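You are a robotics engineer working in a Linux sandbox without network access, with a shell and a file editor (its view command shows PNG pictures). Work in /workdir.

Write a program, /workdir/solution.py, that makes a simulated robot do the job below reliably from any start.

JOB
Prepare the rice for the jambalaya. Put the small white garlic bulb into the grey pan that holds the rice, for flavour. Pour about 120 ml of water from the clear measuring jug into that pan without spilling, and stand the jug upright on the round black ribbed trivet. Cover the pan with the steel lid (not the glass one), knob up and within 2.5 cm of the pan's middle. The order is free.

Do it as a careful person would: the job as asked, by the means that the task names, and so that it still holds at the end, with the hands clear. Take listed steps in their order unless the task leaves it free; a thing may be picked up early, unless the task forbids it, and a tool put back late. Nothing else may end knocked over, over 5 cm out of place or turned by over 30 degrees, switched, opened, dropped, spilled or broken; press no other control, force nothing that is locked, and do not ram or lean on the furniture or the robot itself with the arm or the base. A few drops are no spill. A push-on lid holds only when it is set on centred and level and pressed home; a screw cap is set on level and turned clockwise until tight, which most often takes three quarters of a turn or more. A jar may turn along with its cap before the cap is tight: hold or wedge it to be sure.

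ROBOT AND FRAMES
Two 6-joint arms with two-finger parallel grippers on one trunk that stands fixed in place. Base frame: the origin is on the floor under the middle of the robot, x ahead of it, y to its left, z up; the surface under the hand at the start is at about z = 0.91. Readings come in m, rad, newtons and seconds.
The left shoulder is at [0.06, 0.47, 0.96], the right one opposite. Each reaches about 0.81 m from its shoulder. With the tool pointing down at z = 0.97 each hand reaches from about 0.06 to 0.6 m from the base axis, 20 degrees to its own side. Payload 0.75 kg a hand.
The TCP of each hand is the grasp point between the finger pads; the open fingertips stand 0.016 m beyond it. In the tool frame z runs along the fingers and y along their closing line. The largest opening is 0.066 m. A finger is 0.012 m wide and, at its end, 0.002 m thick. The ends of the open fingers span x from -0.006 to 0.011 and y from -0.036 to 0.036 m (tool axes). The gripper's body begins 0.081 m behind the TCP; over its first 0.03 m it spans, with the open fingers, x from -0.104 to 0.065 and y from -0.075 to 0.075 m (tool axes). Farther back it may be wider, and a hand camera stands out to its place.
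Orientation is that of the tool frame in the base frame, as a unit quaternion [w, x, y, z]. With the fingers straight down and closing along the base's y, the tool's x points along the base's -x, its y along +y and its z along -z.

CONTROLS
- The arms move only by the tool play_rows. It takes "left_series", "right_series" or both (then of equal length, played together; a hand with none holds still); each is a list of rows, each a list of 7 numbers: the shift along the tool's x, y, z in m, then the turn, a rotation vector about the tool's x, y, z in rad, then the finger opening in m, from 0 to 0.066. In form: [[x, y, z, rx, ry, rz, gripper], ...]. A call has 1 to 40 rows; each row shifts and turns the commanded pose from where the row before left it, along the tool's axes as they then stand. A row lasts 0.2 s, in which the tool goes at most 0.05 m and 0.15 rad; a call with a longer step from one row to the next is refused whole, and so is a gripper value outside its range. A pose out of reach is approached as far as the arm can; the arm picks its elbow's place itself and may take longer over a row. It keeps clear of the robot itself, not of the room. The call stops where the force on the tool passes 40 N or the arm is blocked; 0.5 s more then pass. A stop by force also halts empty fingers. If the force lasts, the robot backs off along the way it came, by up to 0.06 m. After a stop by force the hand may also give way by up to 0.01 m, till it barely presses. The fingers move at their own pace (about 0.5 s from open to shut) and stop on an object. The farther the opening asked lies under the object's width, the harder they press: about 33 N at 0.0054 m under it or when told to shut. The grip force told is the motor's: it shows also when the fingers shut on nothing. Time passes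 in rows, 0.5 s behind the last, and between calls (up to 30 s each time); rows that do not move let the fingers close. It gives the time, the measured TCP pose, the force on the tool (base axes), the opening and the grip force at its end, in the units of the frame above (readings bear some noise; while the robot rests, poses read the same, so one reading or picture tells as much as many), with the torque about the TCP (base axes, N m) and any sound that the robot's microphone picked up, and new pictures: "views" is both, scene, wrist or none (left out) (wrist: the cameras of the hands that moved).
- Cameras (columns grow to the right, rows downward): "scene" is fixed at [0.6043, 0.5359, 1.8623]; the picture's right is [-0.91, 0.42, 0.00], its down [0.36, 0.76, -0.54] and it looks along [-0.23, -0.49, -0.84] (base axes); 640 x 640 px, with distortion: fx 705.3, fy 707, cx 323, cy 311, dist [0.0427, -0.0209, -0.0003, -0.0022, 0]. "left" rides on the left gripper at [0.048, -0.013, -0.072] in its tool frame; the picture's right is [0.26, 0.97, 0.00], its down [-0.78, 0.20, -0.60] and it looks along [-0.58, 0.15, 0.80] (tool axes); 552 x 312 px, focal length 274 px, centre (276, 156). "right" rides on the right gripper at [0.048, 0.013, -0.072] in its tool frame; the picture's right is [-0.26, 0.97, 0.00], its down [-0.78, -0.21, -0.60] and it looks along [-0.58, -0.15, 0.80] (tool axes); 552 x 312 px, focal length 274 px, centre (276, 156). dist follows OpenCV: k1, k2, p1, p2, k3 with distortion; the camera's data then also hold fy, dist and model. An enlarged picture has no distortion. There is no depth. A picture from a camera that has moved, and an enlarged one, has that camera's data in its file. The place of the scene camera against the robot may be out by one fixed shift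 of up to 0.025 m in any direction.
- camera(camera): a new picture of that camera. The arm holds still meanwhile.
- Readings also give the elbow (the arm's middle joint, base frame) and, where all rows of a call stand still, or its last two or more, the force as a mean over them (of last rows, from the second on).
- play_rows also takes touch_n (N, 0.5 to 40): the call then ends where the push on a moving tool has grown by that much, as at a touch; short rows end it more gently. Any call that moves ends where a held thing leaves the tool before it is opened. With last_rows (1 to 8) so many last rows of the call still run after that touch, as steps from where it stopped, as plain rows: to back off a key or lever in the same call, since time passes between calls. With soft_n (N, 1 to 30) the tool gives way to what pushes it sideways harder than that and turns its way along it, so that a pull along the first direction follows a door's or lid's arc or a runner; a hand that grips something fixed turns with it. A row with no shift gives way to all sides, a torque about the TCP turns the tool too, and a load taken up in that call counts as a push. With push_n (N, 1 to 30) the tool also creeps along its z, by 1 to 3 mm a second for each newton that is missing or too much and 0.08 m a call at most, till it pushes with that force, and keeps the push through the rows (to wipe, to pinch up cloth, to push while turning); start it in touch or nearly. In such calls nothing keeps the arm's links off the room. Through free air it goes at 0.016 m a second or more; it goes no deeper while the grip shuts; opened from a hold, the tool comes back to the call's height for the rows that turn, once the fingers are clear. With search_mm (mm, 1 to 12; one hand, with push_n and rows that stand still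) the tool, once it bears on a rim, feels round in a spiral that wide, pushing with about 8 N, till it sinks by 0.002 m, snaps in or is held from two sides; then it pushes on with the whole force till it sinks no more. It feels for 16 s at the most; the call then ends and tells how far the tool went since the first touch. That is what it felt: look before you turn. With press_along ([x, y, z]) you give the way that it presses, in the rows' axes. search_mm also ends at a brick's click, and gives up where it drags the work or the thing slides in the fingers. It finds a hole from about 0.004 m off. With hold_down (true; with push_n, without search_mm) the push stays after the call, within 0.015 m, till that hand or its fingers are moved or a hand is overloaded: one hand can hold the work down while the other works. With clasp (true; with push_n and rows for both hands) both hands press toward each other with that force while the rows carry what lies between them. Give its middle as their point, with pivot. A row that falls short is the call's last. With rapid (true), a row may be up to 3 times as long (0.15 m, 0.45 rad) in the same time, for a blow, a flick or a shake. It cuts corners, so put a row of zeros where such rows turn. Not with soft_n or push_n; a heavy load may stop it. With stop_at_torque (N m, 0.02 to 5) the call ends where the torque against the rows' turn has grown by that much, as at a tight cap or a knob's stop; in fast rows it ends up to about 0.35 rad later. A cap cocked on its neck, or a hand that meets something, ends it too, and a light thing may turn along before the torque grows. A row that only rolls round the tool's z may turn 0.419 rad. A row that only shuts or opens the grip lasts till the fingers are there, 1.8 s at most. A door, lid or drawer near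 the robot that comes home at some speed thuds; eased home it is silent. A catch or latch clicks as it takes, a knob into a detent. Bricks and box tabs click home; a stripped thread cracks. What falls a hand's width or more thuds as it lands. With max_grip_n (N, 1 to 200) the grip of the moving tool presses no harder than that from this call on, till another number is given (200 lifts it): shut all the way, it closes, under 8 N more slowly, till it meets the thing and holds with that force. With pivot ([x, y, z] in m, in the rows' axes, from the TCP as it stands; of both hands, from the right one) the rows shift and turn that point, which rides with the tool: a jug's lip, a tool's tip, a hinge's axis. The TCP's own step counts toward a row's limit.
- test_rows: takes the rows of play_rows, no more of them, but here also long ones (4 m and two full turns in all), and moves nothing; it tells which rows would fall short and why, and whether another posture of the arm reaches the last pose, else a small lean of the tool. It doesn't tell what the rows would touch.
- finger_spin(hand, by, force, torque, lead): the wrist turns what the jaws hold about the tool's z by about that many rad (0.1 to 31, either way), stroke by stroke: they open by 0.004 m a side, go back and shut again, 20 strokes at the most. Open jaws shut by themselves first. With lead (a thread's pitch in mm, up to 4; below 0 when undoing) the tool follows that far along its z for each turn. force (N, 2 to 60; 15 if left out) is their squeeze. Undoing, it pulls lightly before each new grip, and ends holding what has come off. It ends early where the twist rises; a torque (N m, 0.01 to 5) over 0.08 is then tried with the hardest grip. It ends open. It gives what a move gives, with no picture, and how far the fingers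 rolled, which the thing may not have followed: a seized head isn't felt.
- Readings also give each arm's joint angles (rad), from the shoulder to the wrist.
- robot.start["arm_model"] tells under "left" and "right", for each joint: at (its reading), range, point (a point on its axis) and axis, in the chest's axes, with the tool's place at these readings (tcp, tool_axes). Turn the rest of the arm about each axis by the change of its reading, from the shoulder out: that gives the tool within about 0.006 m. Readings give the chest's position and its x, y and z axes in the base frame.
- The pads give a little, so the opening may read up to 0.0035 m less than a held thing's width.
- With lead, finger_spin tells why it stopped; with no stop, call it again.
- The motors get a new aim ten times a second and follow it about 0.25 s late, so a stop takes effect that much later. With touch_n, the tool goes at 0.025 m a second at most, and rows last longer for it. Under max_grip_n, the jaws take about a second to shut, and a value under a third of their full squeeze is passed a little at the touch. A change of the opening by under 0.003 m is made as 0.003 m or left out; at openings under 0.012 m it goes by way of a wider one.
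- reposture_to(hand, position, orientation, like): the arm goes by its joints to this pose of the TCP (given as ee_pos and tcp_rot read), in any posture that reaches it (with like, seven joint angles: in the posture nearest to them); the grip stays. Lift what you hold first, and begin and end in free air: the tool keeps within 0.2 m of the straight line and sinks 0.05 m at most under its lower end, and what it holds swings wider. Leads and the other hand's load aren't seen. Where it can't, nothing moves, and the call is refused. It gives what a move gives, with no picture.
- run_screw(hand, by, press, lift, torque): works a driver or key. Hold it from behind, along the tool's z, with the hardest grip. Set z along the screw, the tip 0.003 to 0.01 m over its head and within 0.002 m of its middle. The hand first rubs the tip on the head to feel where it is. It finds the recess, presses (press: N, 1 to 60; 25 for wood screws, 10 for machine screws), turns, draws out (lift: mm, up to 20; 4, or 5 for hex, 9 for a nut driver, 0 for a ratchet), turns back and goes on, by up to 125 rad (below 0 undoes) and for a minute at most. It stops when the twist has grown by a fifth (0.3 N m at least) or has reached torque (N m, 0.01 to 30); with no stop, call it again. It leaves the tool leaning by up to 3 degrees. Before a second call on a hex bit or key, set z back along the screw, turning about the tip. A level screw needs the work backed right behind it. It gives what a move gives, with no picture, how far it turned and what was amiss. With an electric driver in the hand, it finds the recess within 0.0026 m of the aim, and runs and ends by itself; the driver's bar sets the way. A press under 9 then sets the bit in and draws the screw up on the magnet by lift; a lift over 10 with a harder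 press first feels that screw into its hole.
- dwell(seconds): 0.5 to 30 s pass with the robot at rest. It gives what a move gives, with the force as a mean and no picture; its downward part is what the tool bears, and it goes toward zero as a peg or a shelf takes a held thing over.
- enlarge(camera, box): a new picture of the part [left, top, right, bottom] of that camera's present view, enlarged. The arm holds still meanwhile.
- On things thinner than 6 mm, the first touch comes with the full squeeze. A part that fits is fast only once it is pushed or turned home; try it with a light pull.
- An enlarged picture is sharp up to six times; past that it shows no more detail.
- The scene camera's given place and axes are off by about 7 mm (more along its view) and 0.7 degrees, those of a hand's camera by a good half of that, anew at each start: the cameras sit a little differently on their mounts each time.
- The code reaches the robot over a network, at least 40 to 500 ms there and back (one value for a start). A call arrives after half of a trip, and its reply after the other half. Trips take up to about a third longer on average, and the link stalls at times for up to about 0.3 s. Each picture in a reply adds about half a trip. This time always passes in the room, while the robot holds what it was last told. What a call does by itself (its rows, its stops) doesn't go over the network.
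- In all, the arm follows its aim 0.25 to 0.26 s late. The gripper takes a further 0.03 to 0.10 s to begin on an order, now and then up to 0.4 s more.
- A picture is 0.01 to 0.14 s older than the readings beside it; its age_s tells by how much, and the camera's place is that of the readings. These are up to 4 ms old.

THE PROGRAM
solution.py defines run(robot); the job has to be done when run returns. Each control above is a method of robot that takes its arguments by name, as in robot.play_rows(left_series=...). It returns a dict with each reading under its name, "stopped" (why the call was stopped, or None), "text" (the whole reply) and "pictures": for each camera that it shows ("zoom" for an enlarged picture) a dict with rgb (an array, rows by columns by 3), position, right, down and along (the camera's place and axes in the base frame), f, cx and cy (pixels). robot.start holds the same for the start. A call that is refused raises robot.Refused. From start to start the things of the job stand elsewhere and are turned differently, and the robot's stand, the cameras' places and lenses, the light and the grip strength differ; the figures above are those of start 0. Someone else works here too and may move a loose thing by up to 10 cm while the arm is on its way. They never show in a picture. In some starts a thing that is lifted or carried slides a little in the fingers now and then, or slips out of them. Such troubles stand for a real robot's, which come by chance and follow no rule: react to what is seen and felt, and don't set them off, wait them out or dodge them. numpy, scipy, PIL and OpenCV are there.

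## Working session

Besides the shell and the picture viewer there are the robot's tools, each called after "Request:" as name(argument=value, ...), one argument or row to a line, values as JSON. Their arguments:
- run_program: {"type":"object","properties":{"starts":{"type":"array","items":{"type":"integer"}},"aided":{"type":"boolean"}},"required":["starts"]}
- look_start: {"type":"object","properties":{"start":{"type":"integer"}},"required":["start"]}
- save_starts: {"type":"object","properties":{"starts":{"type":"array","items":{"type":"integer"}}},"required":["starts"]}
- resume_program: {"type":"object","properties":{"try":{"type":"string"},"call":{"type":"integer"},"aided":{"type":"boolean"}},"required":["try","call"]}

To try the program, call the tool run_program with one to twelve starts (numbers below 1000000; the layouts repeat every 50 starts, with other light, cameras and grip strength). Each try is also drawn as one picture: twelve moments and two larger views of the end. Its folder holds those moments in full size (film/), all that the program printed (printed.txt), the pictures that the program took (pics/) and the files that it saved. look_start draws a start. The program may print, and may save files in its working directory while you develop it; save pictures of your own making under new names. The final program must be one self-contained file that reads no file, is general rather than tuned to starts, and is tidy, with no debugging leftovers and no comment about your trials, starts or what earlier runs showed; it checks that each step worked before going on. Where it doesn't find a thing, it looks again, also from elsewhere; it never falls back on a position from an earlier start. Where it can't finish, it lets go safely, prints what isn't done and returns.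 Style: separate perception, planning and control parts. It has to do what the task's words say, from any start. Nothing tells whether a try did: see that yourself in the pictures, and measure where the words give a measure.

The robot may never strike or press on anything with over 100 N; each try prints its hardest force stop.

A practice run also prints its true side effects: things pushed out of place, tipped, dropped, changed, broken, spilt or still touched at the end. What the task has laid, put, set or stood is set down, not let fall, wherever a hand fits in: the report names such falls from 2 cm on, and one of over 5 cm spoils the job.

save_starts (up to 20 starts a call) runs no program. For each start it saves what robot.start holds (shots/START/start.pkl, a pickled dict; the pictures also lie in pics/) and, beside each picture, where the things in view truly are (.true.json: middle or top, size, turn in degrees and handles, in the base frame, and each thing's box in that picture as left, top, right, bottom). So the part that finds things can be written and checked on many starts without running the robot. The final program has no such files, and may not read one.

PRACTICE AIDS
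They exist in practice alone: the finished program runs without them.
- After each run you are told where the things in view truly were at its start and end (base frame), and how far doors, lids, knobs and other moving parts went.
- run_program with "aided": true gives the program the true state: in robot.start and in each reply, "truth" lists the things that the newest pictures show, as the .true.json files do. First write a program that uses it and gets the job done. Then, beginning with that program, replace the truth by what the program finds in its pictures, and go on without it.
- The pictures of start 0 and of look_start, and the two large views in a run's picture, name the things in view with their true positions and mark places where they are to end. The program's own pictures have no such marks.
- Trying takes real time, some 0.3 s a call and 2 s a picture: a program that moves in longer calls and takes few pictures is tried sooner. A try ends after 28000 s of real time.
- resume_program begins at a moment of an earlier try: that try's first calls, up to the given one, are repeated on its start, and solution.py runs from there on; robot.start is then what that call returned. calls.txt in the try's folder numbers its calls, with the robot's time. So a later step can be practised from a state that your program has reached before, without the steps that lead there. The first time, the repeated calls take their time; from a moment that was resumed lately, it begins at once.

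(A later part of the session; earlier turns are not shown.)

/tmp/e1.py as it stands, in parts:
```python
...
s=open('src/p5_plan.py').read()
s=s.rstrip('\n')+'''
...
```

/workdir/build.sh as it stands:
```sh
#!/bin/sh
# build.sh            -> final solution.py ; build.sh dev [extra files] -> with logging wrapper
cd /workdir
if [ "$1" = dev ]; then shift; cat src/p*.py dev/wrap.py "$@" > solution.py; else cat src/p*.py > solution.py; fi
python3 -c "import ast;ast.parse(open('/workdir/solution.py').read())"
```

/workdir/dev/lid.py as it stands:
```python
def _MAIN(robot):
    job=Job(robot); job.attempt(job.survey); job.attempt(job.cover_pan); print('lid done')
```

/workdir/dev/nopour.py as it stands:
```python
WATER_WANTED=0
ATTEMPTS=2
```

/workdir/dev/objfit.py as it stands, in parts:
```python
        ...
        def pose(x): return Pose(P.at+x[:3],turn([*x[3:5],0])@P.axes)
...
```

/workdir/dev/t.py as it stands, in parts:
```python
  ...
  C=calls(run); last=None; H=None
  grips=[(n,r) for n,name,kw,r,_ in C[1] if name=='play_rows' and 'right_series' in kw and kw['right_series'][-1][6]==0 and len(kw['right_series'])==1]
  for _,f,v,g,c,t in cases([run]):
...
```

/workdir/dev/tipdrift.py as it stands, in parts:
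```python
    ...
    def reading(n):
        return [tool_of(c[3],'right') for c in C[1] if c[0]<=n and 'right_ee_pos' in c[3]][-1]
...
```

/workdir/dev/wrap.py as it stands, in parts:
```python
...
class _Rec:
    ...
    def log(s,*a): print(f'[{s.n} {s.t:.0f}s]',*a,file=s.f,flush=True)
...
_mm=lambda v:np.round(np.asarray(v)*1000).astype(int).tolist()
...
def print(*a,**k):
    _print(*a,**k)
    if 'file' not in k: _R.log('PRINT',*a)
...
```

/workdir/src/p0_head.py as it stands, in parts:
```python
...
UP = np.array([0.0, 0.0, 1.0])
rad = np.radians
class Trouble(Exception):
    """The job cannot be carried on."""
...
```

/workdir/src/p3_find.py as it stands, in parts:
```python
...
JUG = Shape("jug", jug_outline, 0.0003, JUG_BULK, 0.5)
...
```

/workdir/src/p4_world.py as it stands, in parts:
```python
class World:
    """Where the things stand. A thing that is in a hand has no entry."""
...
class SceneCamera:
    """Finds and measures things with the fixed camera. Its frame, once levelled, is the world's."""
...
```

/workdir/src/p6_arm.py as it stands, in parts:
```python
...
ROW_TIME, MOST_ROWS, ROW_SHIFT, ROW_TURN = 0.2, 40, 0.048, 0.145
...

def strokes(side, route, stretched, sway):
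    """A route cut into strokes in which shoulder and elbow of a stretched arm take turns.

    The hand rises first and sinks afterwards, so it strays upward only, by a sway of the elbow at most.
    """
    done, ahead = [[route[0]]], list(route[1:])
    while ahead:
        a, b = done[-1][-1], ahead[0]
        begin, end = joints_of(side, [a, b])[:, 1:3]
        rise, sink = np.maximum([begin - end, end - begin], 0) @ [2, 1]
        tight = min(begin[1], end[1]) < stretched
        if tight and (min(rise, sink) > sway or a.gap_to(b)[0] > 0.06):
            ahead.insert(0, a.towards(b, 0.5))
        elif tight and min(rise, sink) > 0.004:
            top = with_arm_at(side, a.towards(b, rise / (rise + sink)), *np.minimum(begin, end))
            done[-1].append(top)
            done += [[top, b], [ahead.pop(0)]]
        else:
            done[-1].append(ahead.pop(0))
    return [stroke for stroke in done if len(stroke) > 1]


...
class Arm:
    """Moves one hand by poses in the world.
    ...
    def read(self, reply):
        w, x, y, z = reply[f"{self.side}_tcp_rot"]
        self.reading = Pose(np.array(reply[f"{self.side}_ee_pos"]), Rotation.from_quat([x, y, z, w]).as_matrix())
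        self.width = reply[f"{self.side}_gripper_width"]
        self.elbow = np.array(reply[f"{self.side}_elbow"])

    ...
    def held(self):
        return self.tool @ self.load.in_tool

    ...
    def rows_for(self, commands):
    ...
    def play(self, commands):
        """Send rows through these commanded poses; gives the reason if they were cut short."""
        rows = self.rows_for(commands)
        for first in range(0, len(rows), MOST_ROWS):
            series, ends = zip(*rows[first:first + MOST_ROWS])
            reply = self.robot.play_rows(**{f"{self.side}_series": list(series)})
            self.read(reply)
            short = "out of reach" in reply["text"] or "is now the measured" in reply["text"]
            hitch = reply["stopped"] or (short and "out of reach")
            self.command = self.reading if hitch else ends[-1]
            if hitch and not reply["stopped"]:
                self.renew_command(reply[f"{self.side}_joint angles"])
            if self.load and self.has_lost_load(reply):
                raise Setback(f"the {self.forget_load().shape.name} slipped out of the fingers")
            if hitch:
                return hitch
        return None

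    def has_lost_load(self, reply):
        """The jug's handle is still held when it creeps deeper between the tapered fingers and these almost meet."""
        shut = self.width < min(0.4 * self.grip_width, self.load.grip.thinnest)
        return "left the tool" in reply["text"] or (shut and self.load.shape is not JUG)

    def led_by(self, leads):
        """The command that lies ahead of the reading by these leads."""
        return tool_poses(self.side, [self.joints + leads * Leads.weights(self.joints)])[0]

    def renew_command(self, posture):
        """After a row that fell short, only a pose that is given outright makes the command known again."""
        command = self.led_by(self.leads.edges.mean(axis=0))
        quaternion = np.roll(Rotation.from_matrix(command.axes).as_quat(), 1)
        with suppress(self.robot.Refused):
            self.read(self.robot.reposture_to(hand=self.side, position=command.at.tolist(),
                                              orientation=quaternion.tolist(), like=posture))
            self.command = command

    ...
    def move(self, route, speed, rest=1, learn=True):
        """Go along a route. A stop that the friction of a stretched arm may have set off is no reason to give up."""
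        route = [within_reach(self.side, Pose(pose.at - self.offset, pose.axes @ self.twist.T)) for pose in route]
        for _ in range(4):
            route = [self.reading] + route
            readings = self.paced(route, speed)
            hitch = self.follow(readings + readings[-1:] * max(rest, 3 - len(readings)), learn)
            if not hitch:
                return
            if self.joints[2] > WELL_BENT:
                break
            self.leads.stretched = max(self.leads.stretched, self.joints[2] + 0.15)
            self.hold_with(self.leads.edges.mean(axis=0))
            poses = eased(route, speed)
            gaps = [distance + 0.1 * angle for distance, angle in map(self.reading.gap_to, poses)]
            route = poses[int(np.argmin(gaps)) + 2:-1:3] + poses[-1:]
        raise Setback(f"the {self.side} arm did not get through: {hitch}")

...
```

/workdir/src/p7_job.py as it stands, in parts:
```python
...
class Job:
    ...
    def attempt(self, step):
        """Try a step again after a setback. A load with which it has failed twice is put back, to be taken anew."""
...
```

```bash
cd /workdir && sed -n 1,107p src/p0_head.py; grep -n "robot" src/p[1-7]*.py | grep -v '"""' | cut -c1-170; python3 - <<'EOF'
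import pickle,os,numpy as np
p='/workdir/runs/030_start0/'
print(os.listdir(p)); print(open(p+'printed.txt').read()[:2500])
EOF
```

```text
"""Prepare the rice: water and garlic into the pan, jug onto the trivet, steel lid on the pan.

The file has four parts: perception (outline models fitted to pictures), planning (arm
kinematics and choice of poses), control (motion of one arm) and the job itself.
Lengths are in metres, angles in radians and volumes in millilitres.
"""
from contextlib import contextmanager, suppress
from dataclasses import dataclass
from functools import cached_property, lru_cache
from itertools import product

import cv2
import numpy as np
from scipy.spatial.transform import Rotation

COUNTER = 0.91
UP = np.array([0.0, 0.0, 1.0])
rad = np.radians


class Trouble(Exception):
    """The job cannot be carried on."""


class Setback(Trouble):
    """A step went wrong in a way that another attempt may mend."""


def unit(vector):
    return np.asarray(vector, float) / np.linalg.norm(vector)


def turn(rotvec):
    return cv2.Rodrigues(np.asarray(rotvec, float))[0]


def rotvec_of(rotation):
    return Rotation.from_matrix(rotation).as_rotvec()


def yawed(angle):
    return turn(UP * angle)


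def level_direction(angle):
    return np.array([np.cos(angle), np.sin(angle), 0.0])


def bearing(vector):
    return np.arctan2(vector[1], vector[0])


def wrapped(angle):
    return (angle + np.pi) % (2 * np.pi) - np.pi


def righting(rotation):
    """The least turn that stands a frame's z upright."""
    axis = np.cross(rotation[:, 2], UP)
    return turn(axis * np.arccos(np.clip(rotation[2, 2], -1, 1)) / max(np.linalg.norm(axis), 1e-9))


def level_distance(a, b):
    return np.hypot(a[0] - b[0], a[1] - b[1])


@dataclass(frozen=True)
class Pose:
    """A place and an orientation; calling it takes points from its frame to the outer one."""
    at: np.ndarray
    axes: np.ndarray

    def __call__(self, points):
        return np.asarray(points) @ self.axes.T + self.at

    def __matmul__(self, other):
        return Pose(self(other.at), self.axes @ other.axes)

    def inverse(self):
        return Pose(-self.axes.T @ self.at, self.axes.T)

    def shifted(self, shift):
        return Pose(self.at + shift, self.axes)

    def advanced(self, distance):
        return self.shifted(self.axes[:, 2] * distance)

    def turned(self, rotation, pivot):
        return Pose(pivot + rotation @ (self.at - pivot), rotation @ self.axes)

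    def towards(self, other, share):
        swing = rotvec_of(other.axes @ self.axes.T)
        return Pose(self.at + share * (other.at - self.at), turn(share * swing) @ self.axes)

    def gap_to(self, other):
        """Distance and angle to another pose."""
        return np.linalg.norm(other.at - self.at), np.linalg.norm(rotvec_of(other.axes @ self.axes.T))

    @property
    def yaw(self):
        return bearing(self.axes[:, 0])

    @property
    def tilt(self):
        return np.arccos(np.clip(self.axes[2, 2], -1, 1))


src/p4_world.py:71:    def __init__(self, robot, world, arms):
src/p4_world.py:72:        self.robot, self.world, self.arms = robot, world, arms
src/p4_world.py:73:        self.picture = robot.start["pictures"]["scene"]
src/p4_world.py:92:        self.picture = self.robot.camera(camera="scene")["pictures"]["scene"]
src/p4_world.py:101:        return self.view_of(self.robot.enlarge(camera="scene", box=box)["pictures"]["zoom"], depth)
src/p6_arm.py:106:    def __init__(self, robot, side):
src/p6_arm.py:107:        self.robot, self.side = robot, side
src/p6_arm.py:108:        self.read(robot.start)
src/p6_arm.py:112:        picture = robot.start["pictures"][side]
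src/p6_arm.py:153:        picture = self.robot.camera(camera=self.side)["pictures"][self.side]
src/p6_arm.py:178:            reply = self.robot.play_rows(**{f"{self.side}_series": list(series)})
src/p6_arm.py:204:        with suppress(self.robot.Refused):
src/p6_arm.py:205:            self.read(self.robot.reposture_to(hand=self.side, position=command.at.tolist(),
src/p7_job.py:14:    def __init__(self, robot):
src/p7_job.py:15:        self.robot, self.world = robot, World()
src/p7_job.py:16:        self.left, self.right = self.arms = Arm(robot, "left"), Arm(robot, "right")
src/p7_job.py:17:        self.scene = SceneCamera(robot, self.world, self.arms)
src/p7_job.py:18:        self.world_shift = np.zeros(3)  # of the world against the robot's own frame
src/p7_job.py:441:            except (Trouble, self.robot.Refused) as trouble:
src/p7_job.py:445:def run(robot):
src/p7_job.py:446:    job = Job(robot)
src/p7_job.py:452:        except (Trouble, robot.Refused) as trouble:
['log.txt', 'film', 'calls.txt', 'solution.py', 'printed.txt', 'calls.pkl', 'pics', 'film.png']
before [-0.005  0.001  0.005  0.006 -0.002 -0.005]
before [-0.006  0.002 -0.011  0.008  0.001 -0.004]
before [ 0.009 -0.015  0.007 -0.006 -0.006  0.001]
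hitch out of reach [0.5707 0.5048 1.1714] [0.5626 0.5045 1.1901]
after zero rows [0.5707 0.5048 1.1725]
after [ 0.004 -0.022 -0.001 -0.006  0.001  0.006]
after [-0.    -0.004 -0.017 -0.004 -0.001  0.003]
after [ 0.001 -0.023  0.001  0.001  0.003  0.002]
hitch out of reach [0.2747 0.5137 1.2109] [0.2748 0.5137 1.2105]
after zero rows [0.2748 0.5137 1.2107]
after [ 0.003 -0.003  0.003 -0.005 -0.002 -0.001]
after [-0.002 -0.002 -0.014  0.001  0.    -0.005]
after [ 0.004 -0.021  0.003  0.    -0.002  0.002]
```

```bash
cd /workdir && python3 - <<'EOF'
import sys
sys.path.insert(0,'dev'); from ed import sub
sub('src/p0_head.py','''COUNTER = 0.91
''','''COUNTER = 0.91
MOST_BREAKS = 60
''')
sub('src/p0_head.py','''def unit(vector):
''','''class Link:
    """The robot's controls. A refusal is a Trouble, unless the controller has only broken a call off midway."""

    def __init__(self, robot):
        self.robot, self.start, self.breaks = robot, robot.start, 0

    def once(self, control, **arguments):
        """The reply to a call, or None if it was broken off."""
        try:
            return getattr(self.robot, control)(**arguments)
        except self.robot.Refused as refusal:
            if "broke the call off" not in str(refusal) or self.breaks >= MOST_BREAKS:
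                raise Trouble(str(refusal)) from refusal
            print(f"Going on, although {refusal}.")
            self.breaks += 1
            return None

    def call(self, control, **arguments):
        """The reply to a call that can be repeated without harm."""
        reply = None
        while reply is None:
            reply = self.once(control, **arguments)
        return reply


def unit(vector):
''')
sub('src/p4_world.py','''    def __init__(self, robot, world, arms):
        self.robot, self.world, self.arms = robot, world, arms
        self.picture = robot.start["pictures"]["scene"]
''','''    def __init__(self, link, world, arms):
        self.link, self.world, self.arms = link, world, arms
        self.picture = link.start["pictures"]["scene"]
''')
sub('src/p4_world.py','self.robot.camera(camera="scene")','self.link.call("camera", camera="scene")')
sub('src/p4_world.py','self.robot.enlarge(camera="scene", box=box)','self.link.call("enlarge", camera="scene", box=box)')
sub('src/p6_arm.py','''    def __init__(self, robot, side):
        self.robot, self.side = robot, side
        self.read(robot.start)
''','''    def __init__(self, link, side):
        self.link, self.side = link, side
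        self.read(link.start)
''')
sub('src/p6_arm.py','picture = robot.start["pictures"][side]','picture = link.start["pictures"][side]')
sub('src/p6_arm.py','self.robot.camera(camera=self.side)','self.link.call("camera", camera=self.side)')
sub('src/p6_arm.py','''        for first in range(0, len(rows), MOST_ROWS):
            series, ends = zip(*rows[first:first + MOST_ROWS])
            reply = self.robot.play_rows(**{f"{self.side}_series": list(series)})
            self.read(reply)
''','''        while rows:
            series, ends = zip(*rows[:MOST_ROWS])
            reply = self.link.once("play_rows", **{f"{self.side}_series": list(series)})
            if reply is None:
                rows = self.rows_for(self.still_to_go([end for _, end in rows]))
                continue
            rows = rows[MOST_ROWS:]
            self.read(reply)
''')
sub('src/p6_arm.py','''    def has_lost_load(self, reply):
''','''    def still_to_go(self, commands):
        """Find out how far a call has got that was broken off, and give the commands from there on."""
        reply = self.link.call("dwell", seconds=0.5)
        self.read(reply)
        reached = nearest(self.led_by(self.leads.edges.mean(axis=0)), commands[:MOST_ROWS])
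        self.command = commands[reached]
        self.renew_command(reply[f"{self.side}_joint angles"])
        return commands[reached + 1:] or commands[-1:]

    def has_lost_load(self, reply):
''')
sub('src/p6_arm.py','''        """After a row that fell short, only a pose that is given outright makes the command known again."""''',
'''        """After rows that were not played out, only a pose that is given outright makes the command known again."""''')
sub('src/p6_arm.py','''        with suppress(self.robot.Refused):
            self.read(self.robot.reposture_to(hand=self.side, position=command.at.tolist(),
                                              orientation=quaternion.tolist(), like=posture))
''','''        with suppress(Trouble):
            self.read(self.link.call("reposture_to", hand=self.side, position=command.at.tolist(),
                                     orientation=quaternion.tolist(), like=posture))
''')
sub('src/p6_arm.py','''            gaps = [distance + 0.1 * angle for distance, angle in map(self.reading.gap_to, poses)]
            route = poses[int(np.argmin(gaps)) + 2:-1:3] + poses[-1:]
''','''            route = poses[nearest(self.reading, poses) + 2:-1:3] + poses[-1:]
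''')
sub('src/p6_arm.py','''def strokes(side, route, stretched, sway):
''','''def nearest(pose, poses):
    return int(np.argmin([distance + 0.1 * angle for distance, angle in map(pose.gap_to, poses)]))


def strokes(side, route, stretched, sway):
''')
sub('src/p7_job.py','''    def __init__(self, robot):
        self.robot, self.world = robot, World()
        self.left, self.right = self.arms = Arm(robot, "left"), Arm(robot, "right")
        self.scene = SceneCamera(robot, self.world, self.arms)
''','''    def __init__(self, link):
        self.world = World()
        self.left, self.right = self.arms = Arm(link, "left"), Arm(link, "right")
        self.scene = SceneCamera(link, self.world, self.arms)
''')
sub('src/p7_job.py','except (Trouble, self.robot.Refused) as trouble:','except Trouble as trouble:')
sub('src/p7_job.py','except (Trouble, robot.Refused) as trouble:','except Trouble as trouble:')
sub('src/p7_job.py','job = Job(robot)','job = Job(Link(robot))')
EOF
grep -n "nearest\b" src/*.py | cut -c1-140; cat dev/garlic.py; grep -n "def tipping" -A28 src/p5_plan.py; grep -n "LAST_NOD\|TRIAL_POUR" src/p5_plan.py | head -3
```

```text
src/p5_plan.py:540:        """The route to a pose just over a place on the counter, or else over the nearest free spot beside it."""
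src/p6_arm.py:29:def nearest(pose, poses):
src/p6_arm.py:203:        reached = nearest(self.led_by(self.leads.edges.mean(axis=0)), commands[:MOST_ROWS])
src/p6_arm.py:271:            route = poses[nearest(self.reading, poses) + 2:-1:3] + poses[-1:]
def _MAIN(robot):
    job=Job(robot); job.attempt(job.survey); job.attempt(job.add_garlic); print('garlic done')
504:    def tipping(self, load, heading, tilt):
505-        """Tool poses from the upright jug to where a last nod of the wrist alone brings it to a tilt."""
506-        poses = []
507-        for share in np.linspace(0, 1, 5):
508-            ahead = load.tool_for(pouring_pose(self.world[PAN], heading, share * tilt - share * LAST_NOD / 3))
509-            poses.append(self.nodded(ahead, load, heading, share * (tilt - LAST_NOD)))
510-        return poses
511-
512-    def pour(self, start, load):
513-        """The route to the place beside the pan from which the jug is best tipped."""
514-        plans, tilt = [], tilt_keeping(self.world.most_water - WATER_WANTED) + rad(3)
515-        for heading in rad(np.arange(0, 360, 12)):
516-            sweep = self.tipping(load, heading, tilt)
517-            cost = self.cost(sweep + [self.nodded(sweep[-1], load, heading, tilt)], load.opening, load, room=0.012)
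518-            if cost < np.inf:
519-                way, jug = self.carry(start, sweep[0], load), sweep[0] @ load.in_tool
520-                plans.append(Plan(cost + way.cost + self.hidden_share(sweep[0], jug, JUG), way.route))
521-        return cheapest(plans + [Plan(np.inf, [start])])
522-
523-    def cost_of_leaving(self, hover, load):
524-        """The cost of lowering a load from a hovering pose and drawing the hand back."""
525-        down = hover.shifted(-UP * HOVER)
526-        return self.cost([hover, down, down.advanced(-0.07)], load.opening, besides=load.shape, room=0.025)
527-
528-    def set_down(self, start, load, seat):
529-        """The route to a pose just over a seat, with the thing turned so that the hand can leave."""
530-        plans = [Plan(np.inf, [start])]
531-        for heading in rad(np.arange(0, 360, 12)):
532-            hover = load.tool_for(Pose(seat + UP * HOVER, yawed(heading)))
21:WATER_WANTED, TRIAL_POUR = 120, 65
22:LAST_NOD = rad(9)  # the end of the jug's tilt, in which the water runs
256:            return self.last_tilt + rad(2.5) * min(self.missing / TRIAL_POUR, 1)
```

```bash
cd /workdir && sed -i 's/Job(robot)/Job(Link(robot))/' dev/garlic.py dev/lid.py dev/nopour.py && cat > dev/breaks.py <<'EOF'
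class _Breaker:
    """Test rig: one very long call while the jug is tipped (is it broken off?), then emulated breaks."""
    def __init__(s,rec): s.rec=rec; s.start=rec.start; s.Refused=rec.Refused; s.job=None; s.long_done=False; s.rng=np.random.default_rng(1)
    def __getattr__(s,name): return getattr(s.rec,name)
    def real(s,**kw):
        t0=time.time(); t=s.rec.t
        try: r=s.rec.play_rows(**kw); s.rec.log('CALL ok',len(kw['right_series']),f'rows {time.time()-t0:.0f} s real, {s.rec.t-t:.1f} s robot'); return r
        except s.Refused as e:
            s.rec.log('CALL REALLY REFUSED',repr(e),len(kw['right_series']),f'rows after {time.time()-t0:.0f} s real'); raise
    def play_rows(s,**kw):
        arm=s.job and s.job.right; rows=kw.get('right_series')
        if not(arm and arm.load and rows and arm.load.shape is JUG): return s.rec.play_rows(**kw)
        s.rec.log(f'tilt {np.degrees(arm.held.tilt):.1f} at {_mm(arm.reading.at)} command off {_mm(arm.command.at-arm.reading.at)}')
        holding=len(rows)>12 and np.abs(np.array(rows)[-9:,:6]).max()<1e-3 and arm.held.tilt>rad(30)
        if holding and not s.long_done:
            s.long_done=True; up=arm.command.axes.T@(UP*0.02)
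            s.real(right_series=[[*(up*(-1)**i).tolist(),0,0,0,0.0] for i in range(40)],touch_n=40)
        elif len(rows)>12 and s.rng.random()<0.4:
            k=int(s.rng.integers(4,len(rows)-2)); s.real(right_series=rows[:k]); s.rec.log('EMULATED BREAK after',k,'of',len(rows))
            raise s.Refused('the controller broke the call off; the robot may have moved')
        return s.real(**kw)
def _MAIN(robot):
    b=_Breaker(robot); job=b.job=Job(Link(b)); job.attempt(job.survey); job.attempt(job.add_water); print('water done')
EOF
./build.sh dev dev/breaks.py
```

```text
(no output)
```

Request:
run_program(
  starts=[214,217,219],
  aided=true,
)

```text
start 214: the program ran to its end; ended at 300 s after 129 calls; force stops 0; side effects: none; picture: runs/037_start214/film.png
truly, at the start (base frame, m): garlic bulb middle [0.429, 0.34, 0.936], turned 115.0 degrees; rice pan middle [0.408, 0.058, 0.962], turned -14.0 degrees; measuring jug middle [0.363, -0.198, 0.982], turned -115.0 degrees; trivet top [0.568, -0.269, 0.928], turned -93.0 degrees; steel lid middle [0.618, 0.417, 0.937], turned -163.0 degrees; rice pan rim top [0.408, 0.058, 1.014], turned -14.0 degrees; lid middle [0.41, -0.55, 1.004], turned 90.0 degrees; lid middle [0.44, -0.48, 1.004], turned 90.0 degrees; paprika jar middle [0.41, -0.55, 0.96], turned 90.0 degrees; oregano jar middle [0.44, -0.48, 0.96], turned 90.0 degrees; salt shaker middle [0.43, -0.62, 0.954], turned 90.0 degrees; pepper mill middle [0.38, -0.7, 1.0], turned 90.0 degrees; hot sauce bottle middle [0.4, -0.8, 1.001], turned 90.0 degrees; trivet middle [0.568, -0.269, 0.919], turned -93.0 degrees; glass lid middle [0.665, -0.57, 0.949], turned 115.0 degrees
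truly, at the end (base frame, m): garlic bulb middle [0.429, 0.34, 0.936], turned 115.0 degrees; rice pan middle [0.408, 0.058, 0.962], turned -14.0 degrees; measuring jug middle [0.565, -0.275, 1.0], turned -122.0 degrees; trivet top [0.568, -0.269, 0.928], turned -92.0 degrees; steel lid middle [0.618, 0.417, 0.937], turned -163.0 degrees; rice pan rim top [0.408, 0.058, 1.014], turned -14.0 degrees; lid middle [0.41, -0.55, 1.004], turned 90.0 degrees; lid middle [0.44, -0.48, 1.004], turned 90.0 degrees; paprika jar middle [0.41, -0.55, 0.96], turned 90.0 degrees; pepper mill middle [0.38, -0.7, 1.0], turned 90.0 degrees; oregano jar middle [0.44, -0.48, 0.96], turned 90.0 degrees; salt shaker middle [0.43, -0.62, 0.954], turned 90.0 degrees; hot sauce bottle middle [0.4, -0.8, 1.001], turned 90.0 degrees
Going on, although the controller broke the call off; the robot may have moved.
Going on, although the controller broke the call off; the robot may have moved.
Going on, although the controller broke the call off; the robot may have moved.
Going on, although the controller broke the call off; the robot may have moved.
Going on, although the controller broke the call off; the robot may have moved.
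Going on, although the controller broke the call off; the robot may have moved.
Going on, although the controller broke the call off; the robot may have moved.
Going on, although the controller broke the call off; the robot may have moved.
Going on, although the controller broke the call off; the robot may have moved.
Going on, although the controller broke the call off; the robot may have moved.
Going on, although the controller broke the call off; the robot may have moved.
Water poured into the pan: 112 ml
water done

start 217: the program ran to its end; ended at 325 s after 137 calls; force stops 0; side effects: none; picture: runs/037_start217/film.png
truly, at the start (base frame, m): garlic bulb middle [0.393, 0.259, 0.936], turned -94.0 degrees; rice pan middle [0.546, -0.027, 0.962], turned -95.0 degrees; measuring jug middle [0.409, -0.277, 0.982], turned -92.0 degrees; trivet top [0.626, -0.244, 0.928], turned -97.0 degrees; steel lid middle [0.661, 0.259, 0.937], turned 120.0 degrees; rice pan rim top [0.546, -0.027, 1.014], turned -95.0 degrees; lid middle [0.49, -0.58, 1.004], turned 90.0 degrees; lid middle [0.46, -0.65, 1.004], turned 90.0 degrees; oregano jar middle [0.49, -0.58, 0.96], turned 90.0 degrees; paprika jar middle [0.46, -0.65, 0.96], turned 90.0 degrees; pepper mill middle [0.43, -0.8, 1.0], turned 90.0 degrees
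truly, at the end (base frame, m): garlic bulb middle [0.393, 0.259, 0.936], turned -94.0 degrees; rice pan middle [0.546, -0.027, 0.962], turned -95.0 degrees; measuring jug middle [0.622, -0.257, 1.0], turned -108.0 degrees; trivet top [0.626, -0.244, 0.928], turned -96.0 degrees; steel lid middle [0.661, 0.259, 0.937], turned 120.0 degrees; rice pan rim top [0.546, -0.027, 1.014], turned -95.0 degrees; lid middle [0.46, -0.65, 1.004], turned 90.0 degrees; lid middle [0.49, -0.58, 1.004], turned 90.0 degrees; paprika jar middle [0.46, -0.65, 0.96], turned 90.0 degrees; oregano jar middle [0.49, -0.58, 0.96], turned 90.0 degrees; pepper mill middle [0.43, -0.8, 1.0], turned 90.0 degrees; salt shaker middle [0.48, -0.72, 0.954], turned 90.0 degrees
Going on, although the controller broke the call off; the robot may have moved.
Going on, although the controller broke the call off; the robot may have moved.
Going on, although the controller broke the call off; the robot may have moved.
Going on, although the controller broke the call off; the robot may have moved.
Going on, although the controller broke the call off; the robot may have moved.
Going on, although the controller broke the call off; the robot may have moved.
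Going on, although the controller broke the call off; the robot may have moved.
Going on, although the controller broke the call off; the robot may have moved.
Going on, although the controller broke the call off; the robot may have moved.
Water poured into the pan: 122 ml
water done

start 219: the program ran to its end; ended at 225 s after 93 calls; force stops 0; side effects: none; picture: runs/037_start219/film.png
truly, at the start (base frame, m): garlic bulb middle [0.389, 0.2, 0.936], turned 162.0 degrees; rice pan middle [0.461, -0.006, 0.962], turned 172.0 degrees; measuring jug middle [0.424, -0.314, 0.982], turned -70.0 degrees; trivet top [0.64, -0.24, 0.928], turned 90.0 degrees; steel lid middle [0.714, 0.278, 0.937], turned -74.0 degrees; rice pan rim top [0.461, -0.006, 1.014], turned 172.0 degrees; lid middle [0.49, -0.53, 1.004], turned 90.0 degrees; lid middle [0.46, -0.6, 1.004], turned 90.0 degrees; oregano jar middle [0.49, -0.53, 0.96], turned 90.0 degrees; paprika jar middle [0.46, -0.6, 0.96], turned 90.0 degrees; salt shaker middle [0.48, -0.67, 0.954], turned 90.0 degrees; pepper mill middle [0.43, -0.75, 1.0], turned 90.0 degrees; lid middle [0.45, -0.85, 1.087], turned 90.0 degrees; hot sauce bottle middle [0.45, -0.85, 1.001], turned 90.0 degrees
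truly, at the end (base frame, m): garlic bulb middle [0.389, 0.2, 0.936], turned 162.0 degrees; rice pan middle [0.461, -0.006, 0.962], turned 172.0 degrees; measuring jug middle [0.646, -0.252, 1.0], turned -61.0 degrees; trivet top [0.64, -0.24, 0.928], turned 90.0 degrees; steel lid middle [0.714, 0.278, 0.937], turned -74.0 degrees; rice pan rim top [0.461, -0.006, 1.014], turned 172.0 degrees; lid middle [0.46, -0.6, 1.004], turned 90.0 degrees; pepper mill middle [0.43, -0.75, 1.0], turned 90.0 degrees; lid middle [0.49, -0.53, 1.004], turned 90.0 degrees; paprika jar middle [0.46, -0.6, 0.96], turned 90.0 degrees; lid middle [0.45, -0.85, 1.087], turned 90.0 degrees; salt shaker middle [0.48, -0.67, 0.954], turned 90.0 degrees; hot sauce bottle middle [0.45, -0.85, 1.001], turned 90.0 degrees
truly, parts that move: heat dial turns from 0 (shut) to 180 (open) degrees: 0 at the start, 0 to 0 on the way, 0 at the end
Going on, although the controller broke the call off; the robot may have moved.
Going on, although the controller broke the call off; the robot may have moved.
Going on, although the controller broke the call off; the robot may have moved.
Going on, although the controller broke the call off; the robot may have moved.
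Going on, although the controller broke the call off; the robot may have moved.
Going on, although the controller broke the call off; the robot may have moved.
Going on, although the controller broke the call off; the robot may have moved.
Water poured into the pan: 123 ml
water done
```

```bash
cd /workdir; grep -h "REALLY" runs/037*/log.txt; for s in 214 217 219; do echo == $s; grep "CALL ok" runs/037_start$s/log.txt | awk '{print $5,$7,$10}' | sort -k2 -rn | head -5 | tr '\n' ';'; echo; done; grep -v "CALL ok" runs/037_start214/log.txt | sed -n '/side of the pan/,$p' | cut -c1-150 | head -90
```

```text
[48 92s] CALL REALLY REFUSED Refused('the controller broke the call off; the robot may have moved') 40 rows after 489 s real
[77 150s] CALL REALLY REFUSED Refused('the controller broke the call off; the robot may have moved') 40 rows after 491 s real
[46 94s] CALL REALLY REFUSED Refused('the controller broke the call off; the robot may have moved') 40 rows after 493 s real
== 214
16 92 3.9;17 91 4.0;27 87 6.1;18 81 4.2;17 76 4.0;
== 217
19 112 4.5;16 84 3.9;15 84 3.7;19 83 4.5;8 55 2.4;
== 219
16 93 3.9;15 82 3.7;14 82 3.5;15 71 3.7;8 56 2.3;
[35 58s] plan the side of the pan 0.41 [ 0.4398 -0.265   1.1001] heading 5 lean 73
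[35 58s] tilt 11.2 at [332, -271, 1045] command off [0, 1, 14]
[36 67s] settle right left [1, -1, 0] 1.4deg q2 [-54, -3] offset [-7, -50, -8] twist [0.8 2.1 1. ]
[37 67s] locate_held_jug jug sup 0.85/0.73/1.00 shift [1, 2, -3] turn [0.9 7.9 1.4] tilt 7.9 true [-18, -35, 5] t8 y1
[37 67s] tilt 7.9 at [445, -214, 1108] command off [2, 0, 2]
[38 71s] settle right left [0, 1, -1] 0.5deg q2 [-54, 3] offset [0, -48, -16] twist [0.8 2.1 1. ]
[39 71s] locate_held_jug jug sup 0.87/0.78/1.00 shift [1, -2, 0] turn [-0.5  0.2  0.6] tilt 1.0 true [-9, -35, -4] t1 y1
[39 71s] tilt 1.0 at [449, -217, 1117] command off [2, -2, 1]
[40 76s] settle right left [-1, 1, 2] 0.6deg q2 [-54, -1] offset [2, -50, -15] twist [0.8 2.1 1. ]
[41 76s] locate_held_jug jug sup 0.88/0.77/1.00 shift [0, 0, 0] turn [-0.1  0.1  0.1] tilt 0.7 true [-9, -35, -4] t1 y1
[41 76s] water 296.1 keeps at 60.71
[42 76s] drift pan sup 0.97/0.75/1.00 shift [0, 0, 0] turn [-0.1  0.   0. ] tilt 0.1 true [-6, -33, 0] t0
[42 76s] tilt 0.5 at [452, -215, 1113] command off [2, 1, 10]
[43 85s] settle right left [1, -2, 3] 0.6deg q2 [-54, -4] offset [2, -50, -15] twist [0.8 2.1 1. ]
[44 85s] drift pan sup 0.96/0.76/0.84 shift [0, 0, -1] turn [-0.1  0.  -0. ] tilt 0.1 true [-6, -33, -1] t0
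[44 85s] tilt 53.4 at [429, -71, 1209] command off [0, -1, 10]
[45 88s] EMULATED BREAK after 10 of 14
[45 88s] PRINT Going on, although the controller broke the call off; the robot may have moved.
[47 90s] tilt 58.9 at [429, -72, 1212] command off [-1, -7, 20]
[48 92s] tilt 60.9 at [429, -71, 1210] command off [0, -3, 14]
[48 92s] CALL REALLY REFUSED Refused('the controller broke the call off; the robot may have moved') 40 rows after 489 s real
[48 92s] PRINT Going on, although the controller broke the call off; the robot may have moved.
[50 120s] tilt 60.6 at [431, -69, 1211] command off [-2, -7, 20]
[51 124s] EMULATED BREAK after 15 of 18
[51 124s] PRINT Going on, although the controller broke the call off; the robot may have moved.
[53 126s] tilt 62.3 at [431, -70, 1212] command off [-1, -7, 20]
[54 130s] tilt 62.7 at [432, -70, 1211] command off [-2, -4, 15]
[55 132s] tilt 53.0 at [431, -65, 1204] command off [-2, -4, 17]
[56 138s] tip aimed 62.91 reached 62.67
[57 138s] locate_held_jug jug sup 0.86/0.75/1.00 shift [-2, 0, 1] turn [0.8 0.8 0.6] tilt 1.3 true [-10, -35, -3] t1 y0
[57 138s] water 273.9 keeps at 61.77
[58 138s] drift pan sup 0.97/0.75/1.00 shift [0, 0, 0] turn [-0.1  0.   0. ] tilt 0.1 true [-6, -33, 0] t0
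[58 138s] tilt 1.7 at [454, -213, 1111] command off [-5, -5, 23]
[59 148s] settle right left [-2, 0, 5] 0.2deg q2 [-66, -7] offset [2, -50, -15] twist [0.8 2.1 1. ]
[60 148s] drift pan sup 0.97/0.77/0.82 shift [0, 0, 0] turn [0.  0.1 0. ] tilt 0.1 true [-6, -33, 0] t0
[60 148s] tilt 58.9 at [430, -62, 1218] command off [-2, -1, 16]
[61 151s] tilt 65.8 at [431, -61, 1222] command off [-3, -3, 16]
[62 155s] EMULATED BREAK after 15 of 19
[62 155s] PRINT Going on, although the controller broke the call off; the robot may have moved.
[64 157s] tilt 67.6 at [431, -62, 1222] command off [-4, -9, 26]
[65 161s] tilt 68.5 at [431, -62, 1223] command off [-2, -4, 16]
[66 163s] tilt 57.7 at [431, -61, 1219] command off [-3, -2, 15]
[67 168s] EMULATED BREAK after 20 of 28
[67 168s] PRINT Going on, although the controller broke the call off; the robot may have moved.
[69 170s] tilt 8.2 at [450, -203, 1134] command off [-2, -1, 18]
[70 172s] tip aimed 67.78 reached 68.47
[71 172s] locate_held_jug jug sup 0.84/0.74/1.00 shift [-5, 2, 6] turn [ 5.   4.4 -1.7] tilt 5.5 true [-14, -30, 7] t6 y1
[71 172s] water 221.6 keeps at 64.40
[72 172s] drift pan sup 0.97/0.75/1.00 shift [0, 0, 0] turn [-0.1  0.   0. ] tilt 0.1 true [-6, -33, 0] t0
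[72 172s] tilt 5.5 at [450, -212, 1115] command off [-3, -6, 22]
[73 181s] settle right left [0, -1, 0] 0.4deg q2 [-65, -8] offset [-4, -50, -19] twist [0.8 2.1 1. ]
[74 181s] drift pan sup 0.97/0.76/0.84 shift [0, 0, 0] turn [-0.1  0.1  0. ] tilt 0.1 true [-6, -33, 0] t0
[74 181s] tilt 56.0 at [436, -66, 1223] command off [-2, -2, 15]
[75 183s] EMULATED BREAK after 4 of 14
[75 183s] PRINT Going on, although the controller broke the call off; the robot may have moved.
[77 185s] tilt 57.3 at [436, -67, 1223] command off [-4, -8, 25]
[78 188s] tilt 63.9 at [435, -66, 1225] command off [-2, -3, 15]
[79 190s] EMULATED BREAK after 9 of 18
[79 190s] PRINT Going on, although the controller broke the call off; the robot may have moved.
[81 192s] tilt 64.0 at [436, -67, 1225] command off [-4, -9, 25]
[82 196s] tilt 64.9 at [436, -67, 1225] command off [-2, -3, 14]
[83 198s] tilt 55.4 at [435, -65, 1223] command off [-2, -3, 14]
[84 202s] EMULATED BREAK after 15 of 28
[84 202s] PRINT Going on, although the controller broke the call off; the robot may have moved.
[86 204s] tilt 19.8 at [452, -179, 1170] command off [-3, -3, 20]
[87 207s] tip aimed 65.34 reached 64.86
[88 207s] locate_held_jug jug sup 0.87/0.77/1.00 shift [-2, -2, 1] turn [-0.3  1.1 -0.2] tilt 1.7 true [-10, -37, -3] t2 y1
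[88 207s] water 203.1 keeps at 65.39
[89 207s] drift pan sup 0.97/0.75/1.00 shift [0, 0, 0] turn [-0.1  0.   0. ] tilt 0.1 true [-6, -33, 0] t0
[89 207s] tilt 1.0 at [457, -212, 1119] command off [1, -2, 5]
[90 214s] EMULATED BREAK after 9 of 27
[90 214s] PRINT Going on, although the controller broke the call off; the robot may have moved.
[92 216s] tilt 21.1 at [451, -173, 1173] command off [-3, -4, 20]
[93 220s] settle right left [-1, 0, 0] 0.3deg q2 [-65, -6] offset [-4, -50, -19] twist [0.8 2.1 1. ]
[94 220s] drift pan sup 0.97/0.76/0.84 shift [0, 0, 0] turn [-0.1  0.1  0. ] tilt 0.1 true [-6, -33, 0] t0
[94 220s] tilt 57.5 at [436, -65, 1225] command off [-3, -1, 15]
[95 224s] tilt 64.8 at [435, -65, 1228] command off [-2, -3, 15]
[96 228s] tilt 66.1 at [435, -66, 1228] command off [-2, -2, 14]
[97 231s] tilt 56.1 at [435, -64, 1226] command off [-2, -2, 14]
[98 237s] tip aimed 66.35 reached 66.14
[99 237s] locate_held_jug jug sup 0.85/0.76/1.00 shift [-6, -3, 3] turn [-0.8  3.4 -0.3] tilt 4.0 true [-14, -37, 1] t4 y1
[99 237s] water 185.4 keeps at 66.36
[100 237s] drift pan sup 0.97/0.75/1.00 shift [0, 0, 0] turn [-0.1  0.   0. ] tilt 0.1 true [-6, -33, 0] t0
[100 237s] tilt 4.0 at [457, -212, 1119] command off [2, -2, 4]
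[101 246s] settle right left [0, -2, -1] 0.5deg q2 [-65, -9] offset [-9, -53, -16] twist [0.8 2.1 1. ]
[102 246s] drift pan sup 0.97/0.76/0.84 shift [0, 0, 0] turn [-0.1  0.1  0. ] tilt 0.1 true [-6, -33, 0] t0
[102 246s] tilt 58.0 at [440, -60, 1226] command off [-3, -2, 14]
[103 249s] EMULATED BREAK after 9 of 13
[103 249s] PRINT Going on, although the controller broke the call off; the robot may have moved.
[105 251s] tilt 63.1 at [439, -60, 1224] command off [-4, -9, 24]
```

```bash
cd /workdir && cat runs/036_start221/calls.txt | awk '{printf "%s:%s:%s  ", $1,$2,$4}' | sed 's/play_rows/p/g;s/enlarge/E/g;s/camera/C/g'; echo; ls runs/036_start221/pics | grep png | tr '\n' ' '; cat dev/zooms.py
```

```text
1:2.8:p  2:5.5:p  3:5.8:C  4:7.4:E  5:8.1:C  6:10.2:E  7:10.8:C  8:12.7:E  9:13.3:C  10:17.3:E  11:19.9:C  12:21.5:E  13:22.1:C  14:27.0:p  15:27.3:C  16:29.1:C  17:30.1:E  18:30.6:E  19:33.5:p  20:33.7:C  21:37.2:p  22:37.4:C  23:40.0:p  24:40.3:C  25:42.0:p  26:44.0:p  27:46.3:p  28:46.6:C  29:48.8:p  30:51.5:p  31:51.8:E  32:57.5:p  33:57.8:E  34:60.0:p  35:60.3:E  36:63.9:p  37:66.7:p  38:67.9:p  39:68.1:E  40:69.3:p  41:70.5:p  42:75.3:p  43:83.6:p  44:83.8:C  45:85.0:C  46:89.9:p  47:90.2:E  48:90.9:E  49:96.8:p  50:97.0:C  51:112.3:p  52:112.6:E  53:113.1:E  54:115.3:p  55:115.6:E  56:116.1:E  57:118.6:p  58:121.0:p  59:122.5:p  60:122.8:E  61:124.7:p  62:127.4:p  63:127.8:E  64:141.7:p  65:145.9:p  66:146.2:C  67:150.4:E  68:157.8:p  69:158.0:C  70:163.2:p  71:163.5:E  72:164.0:E  73:167.2:p  74:168.6:p  75:168.8:E  76:169.4:E  77:171.4:p  78:173.6:p  79:176.0:p  80:176.2:E  81:177.7:p  82:180.5:p  83:180.7:E  84:184.4:E  85:190.4:p  86:190.7:E  87:195.2:p  88:195.4:E  89:199.4:E  90:205.4:p  91:205.7:E  92:209.5:p  93:214.2:p  94:216.6:p  95:222.8:p  96:223.1:E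  97:226.5:E  98:232.5:p  99:232.8:E  100:236.6:p  101:248.4:p  102:254.8:p  103:256.5:p  104:256.8:E  105:261.1:p  106:262.7:p  107:264.4:p  108:266.0:p  109:266.3:E  110:271.5:p  111:273.0:p  112:274.6:p  113:276.2:p  114:278.1:p  115:280.7:p  116:281.8:p  117:283.0:p  118:284.2:p  119:287.1:p  120:292.7:p  
000_left.png 000_right.png 000_scene.png 004_scene.png 005_zoom.png 006_scene.png 007_zoom.png 008_scene.png 009_zoom.png 010_scene.png 011_zoom.png 012_scene.png 013_zoom.png 014_right.png 017_left.png 018_left.png 019_zoom.png 020_zoom.png 023_left.png 025_left.png 028_left.png 033_left.png 037_zoom.png 040_zoom.png 042_zoom.png 047_zoom.png 055_left.png 056_left.png 059_zoom.png 060_zoom.png 063_right.png 066_zoom.png 067_zoom.png 069_zoom.png 070_zoom.png 075_zoom.png 079_zoom.png 083_scene.png 084_zoom.png 087_right.png 089_zoom.png 090_zoom.png 094_zoom.png 095_zoom.png 099_zoom.png 103_zoom.png 104_zoom.png 107_zoom.png 109_zoom.png 110_zoom.png 113_zoom.png 119_zoom.png 120_zoom.png 123_zoom.png 130_zoom.png 136_zoom.png # zooms.py run from to cols size
exec(open('/workdir/dev/lib.py').read())
import os
run,a,b,cols,size=sys.argv[1],*map(int,sys.argv[2:6]); ims=[]
for f in sorted(glob.glob(f'/workdir/runs/{run}/pics/*_zoom.png')):
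    n=int(os.path.basename(f)[:3])
    if a<=n<=b:
        im=cv2.resize(cv2.imread(f),(size,size),interpolation=cv2.INTER_AREA); cv2.putText(im,str(n),(4,16),0,0.6,(0,255,0),2); ims.append(im)
mont(ims,cols,sys.argv[6] if len(sys.argv)>6 else 'a.png')
```

View /workdir/runs/036_start221/film.png

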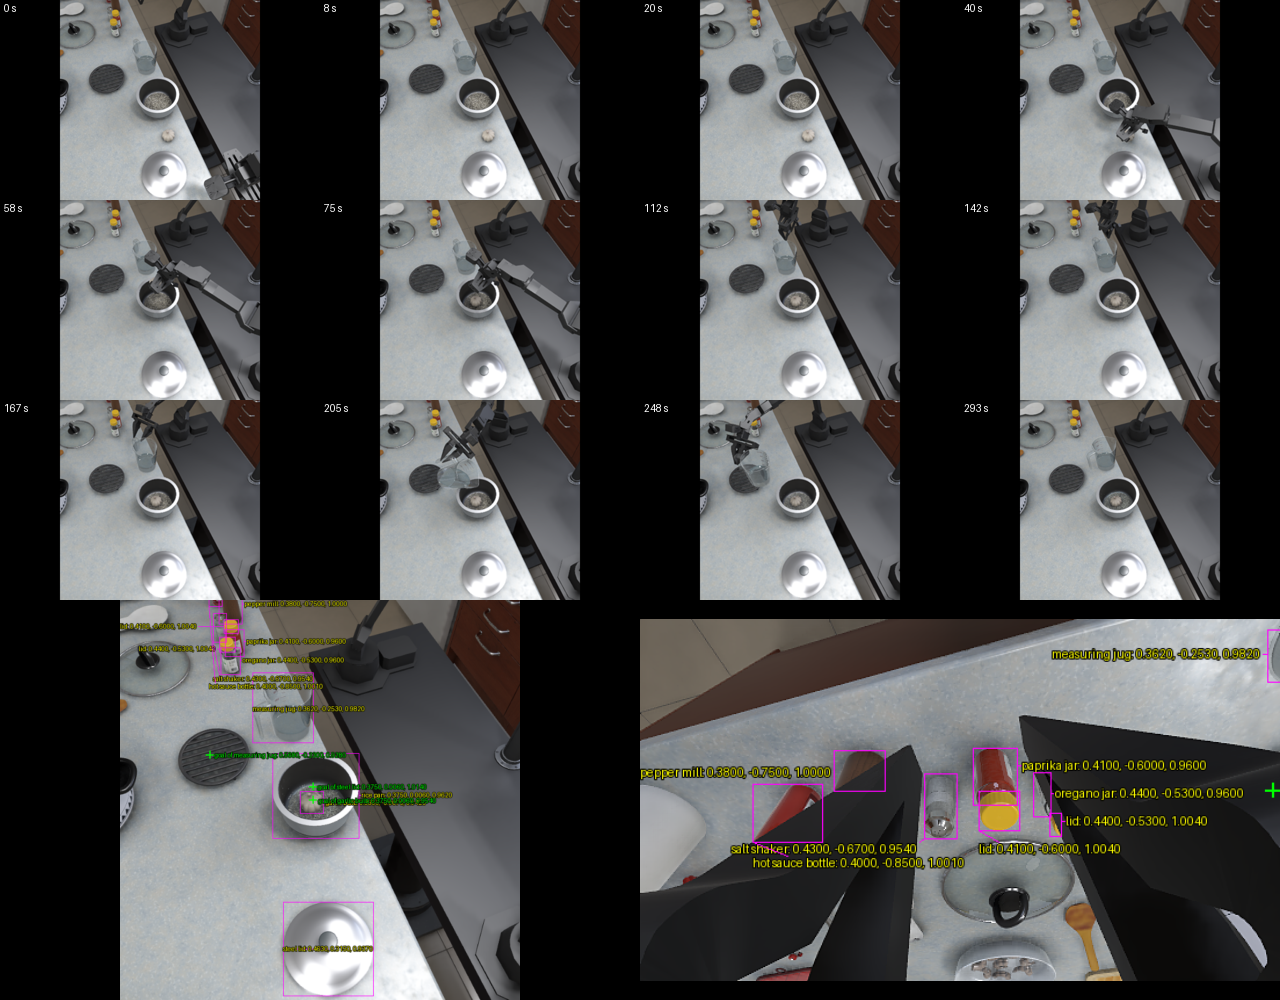

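```bash
cd /workdir && python3 dev/zooms.py 036_start221 66 90 4 400
```

```text
(no output)
```

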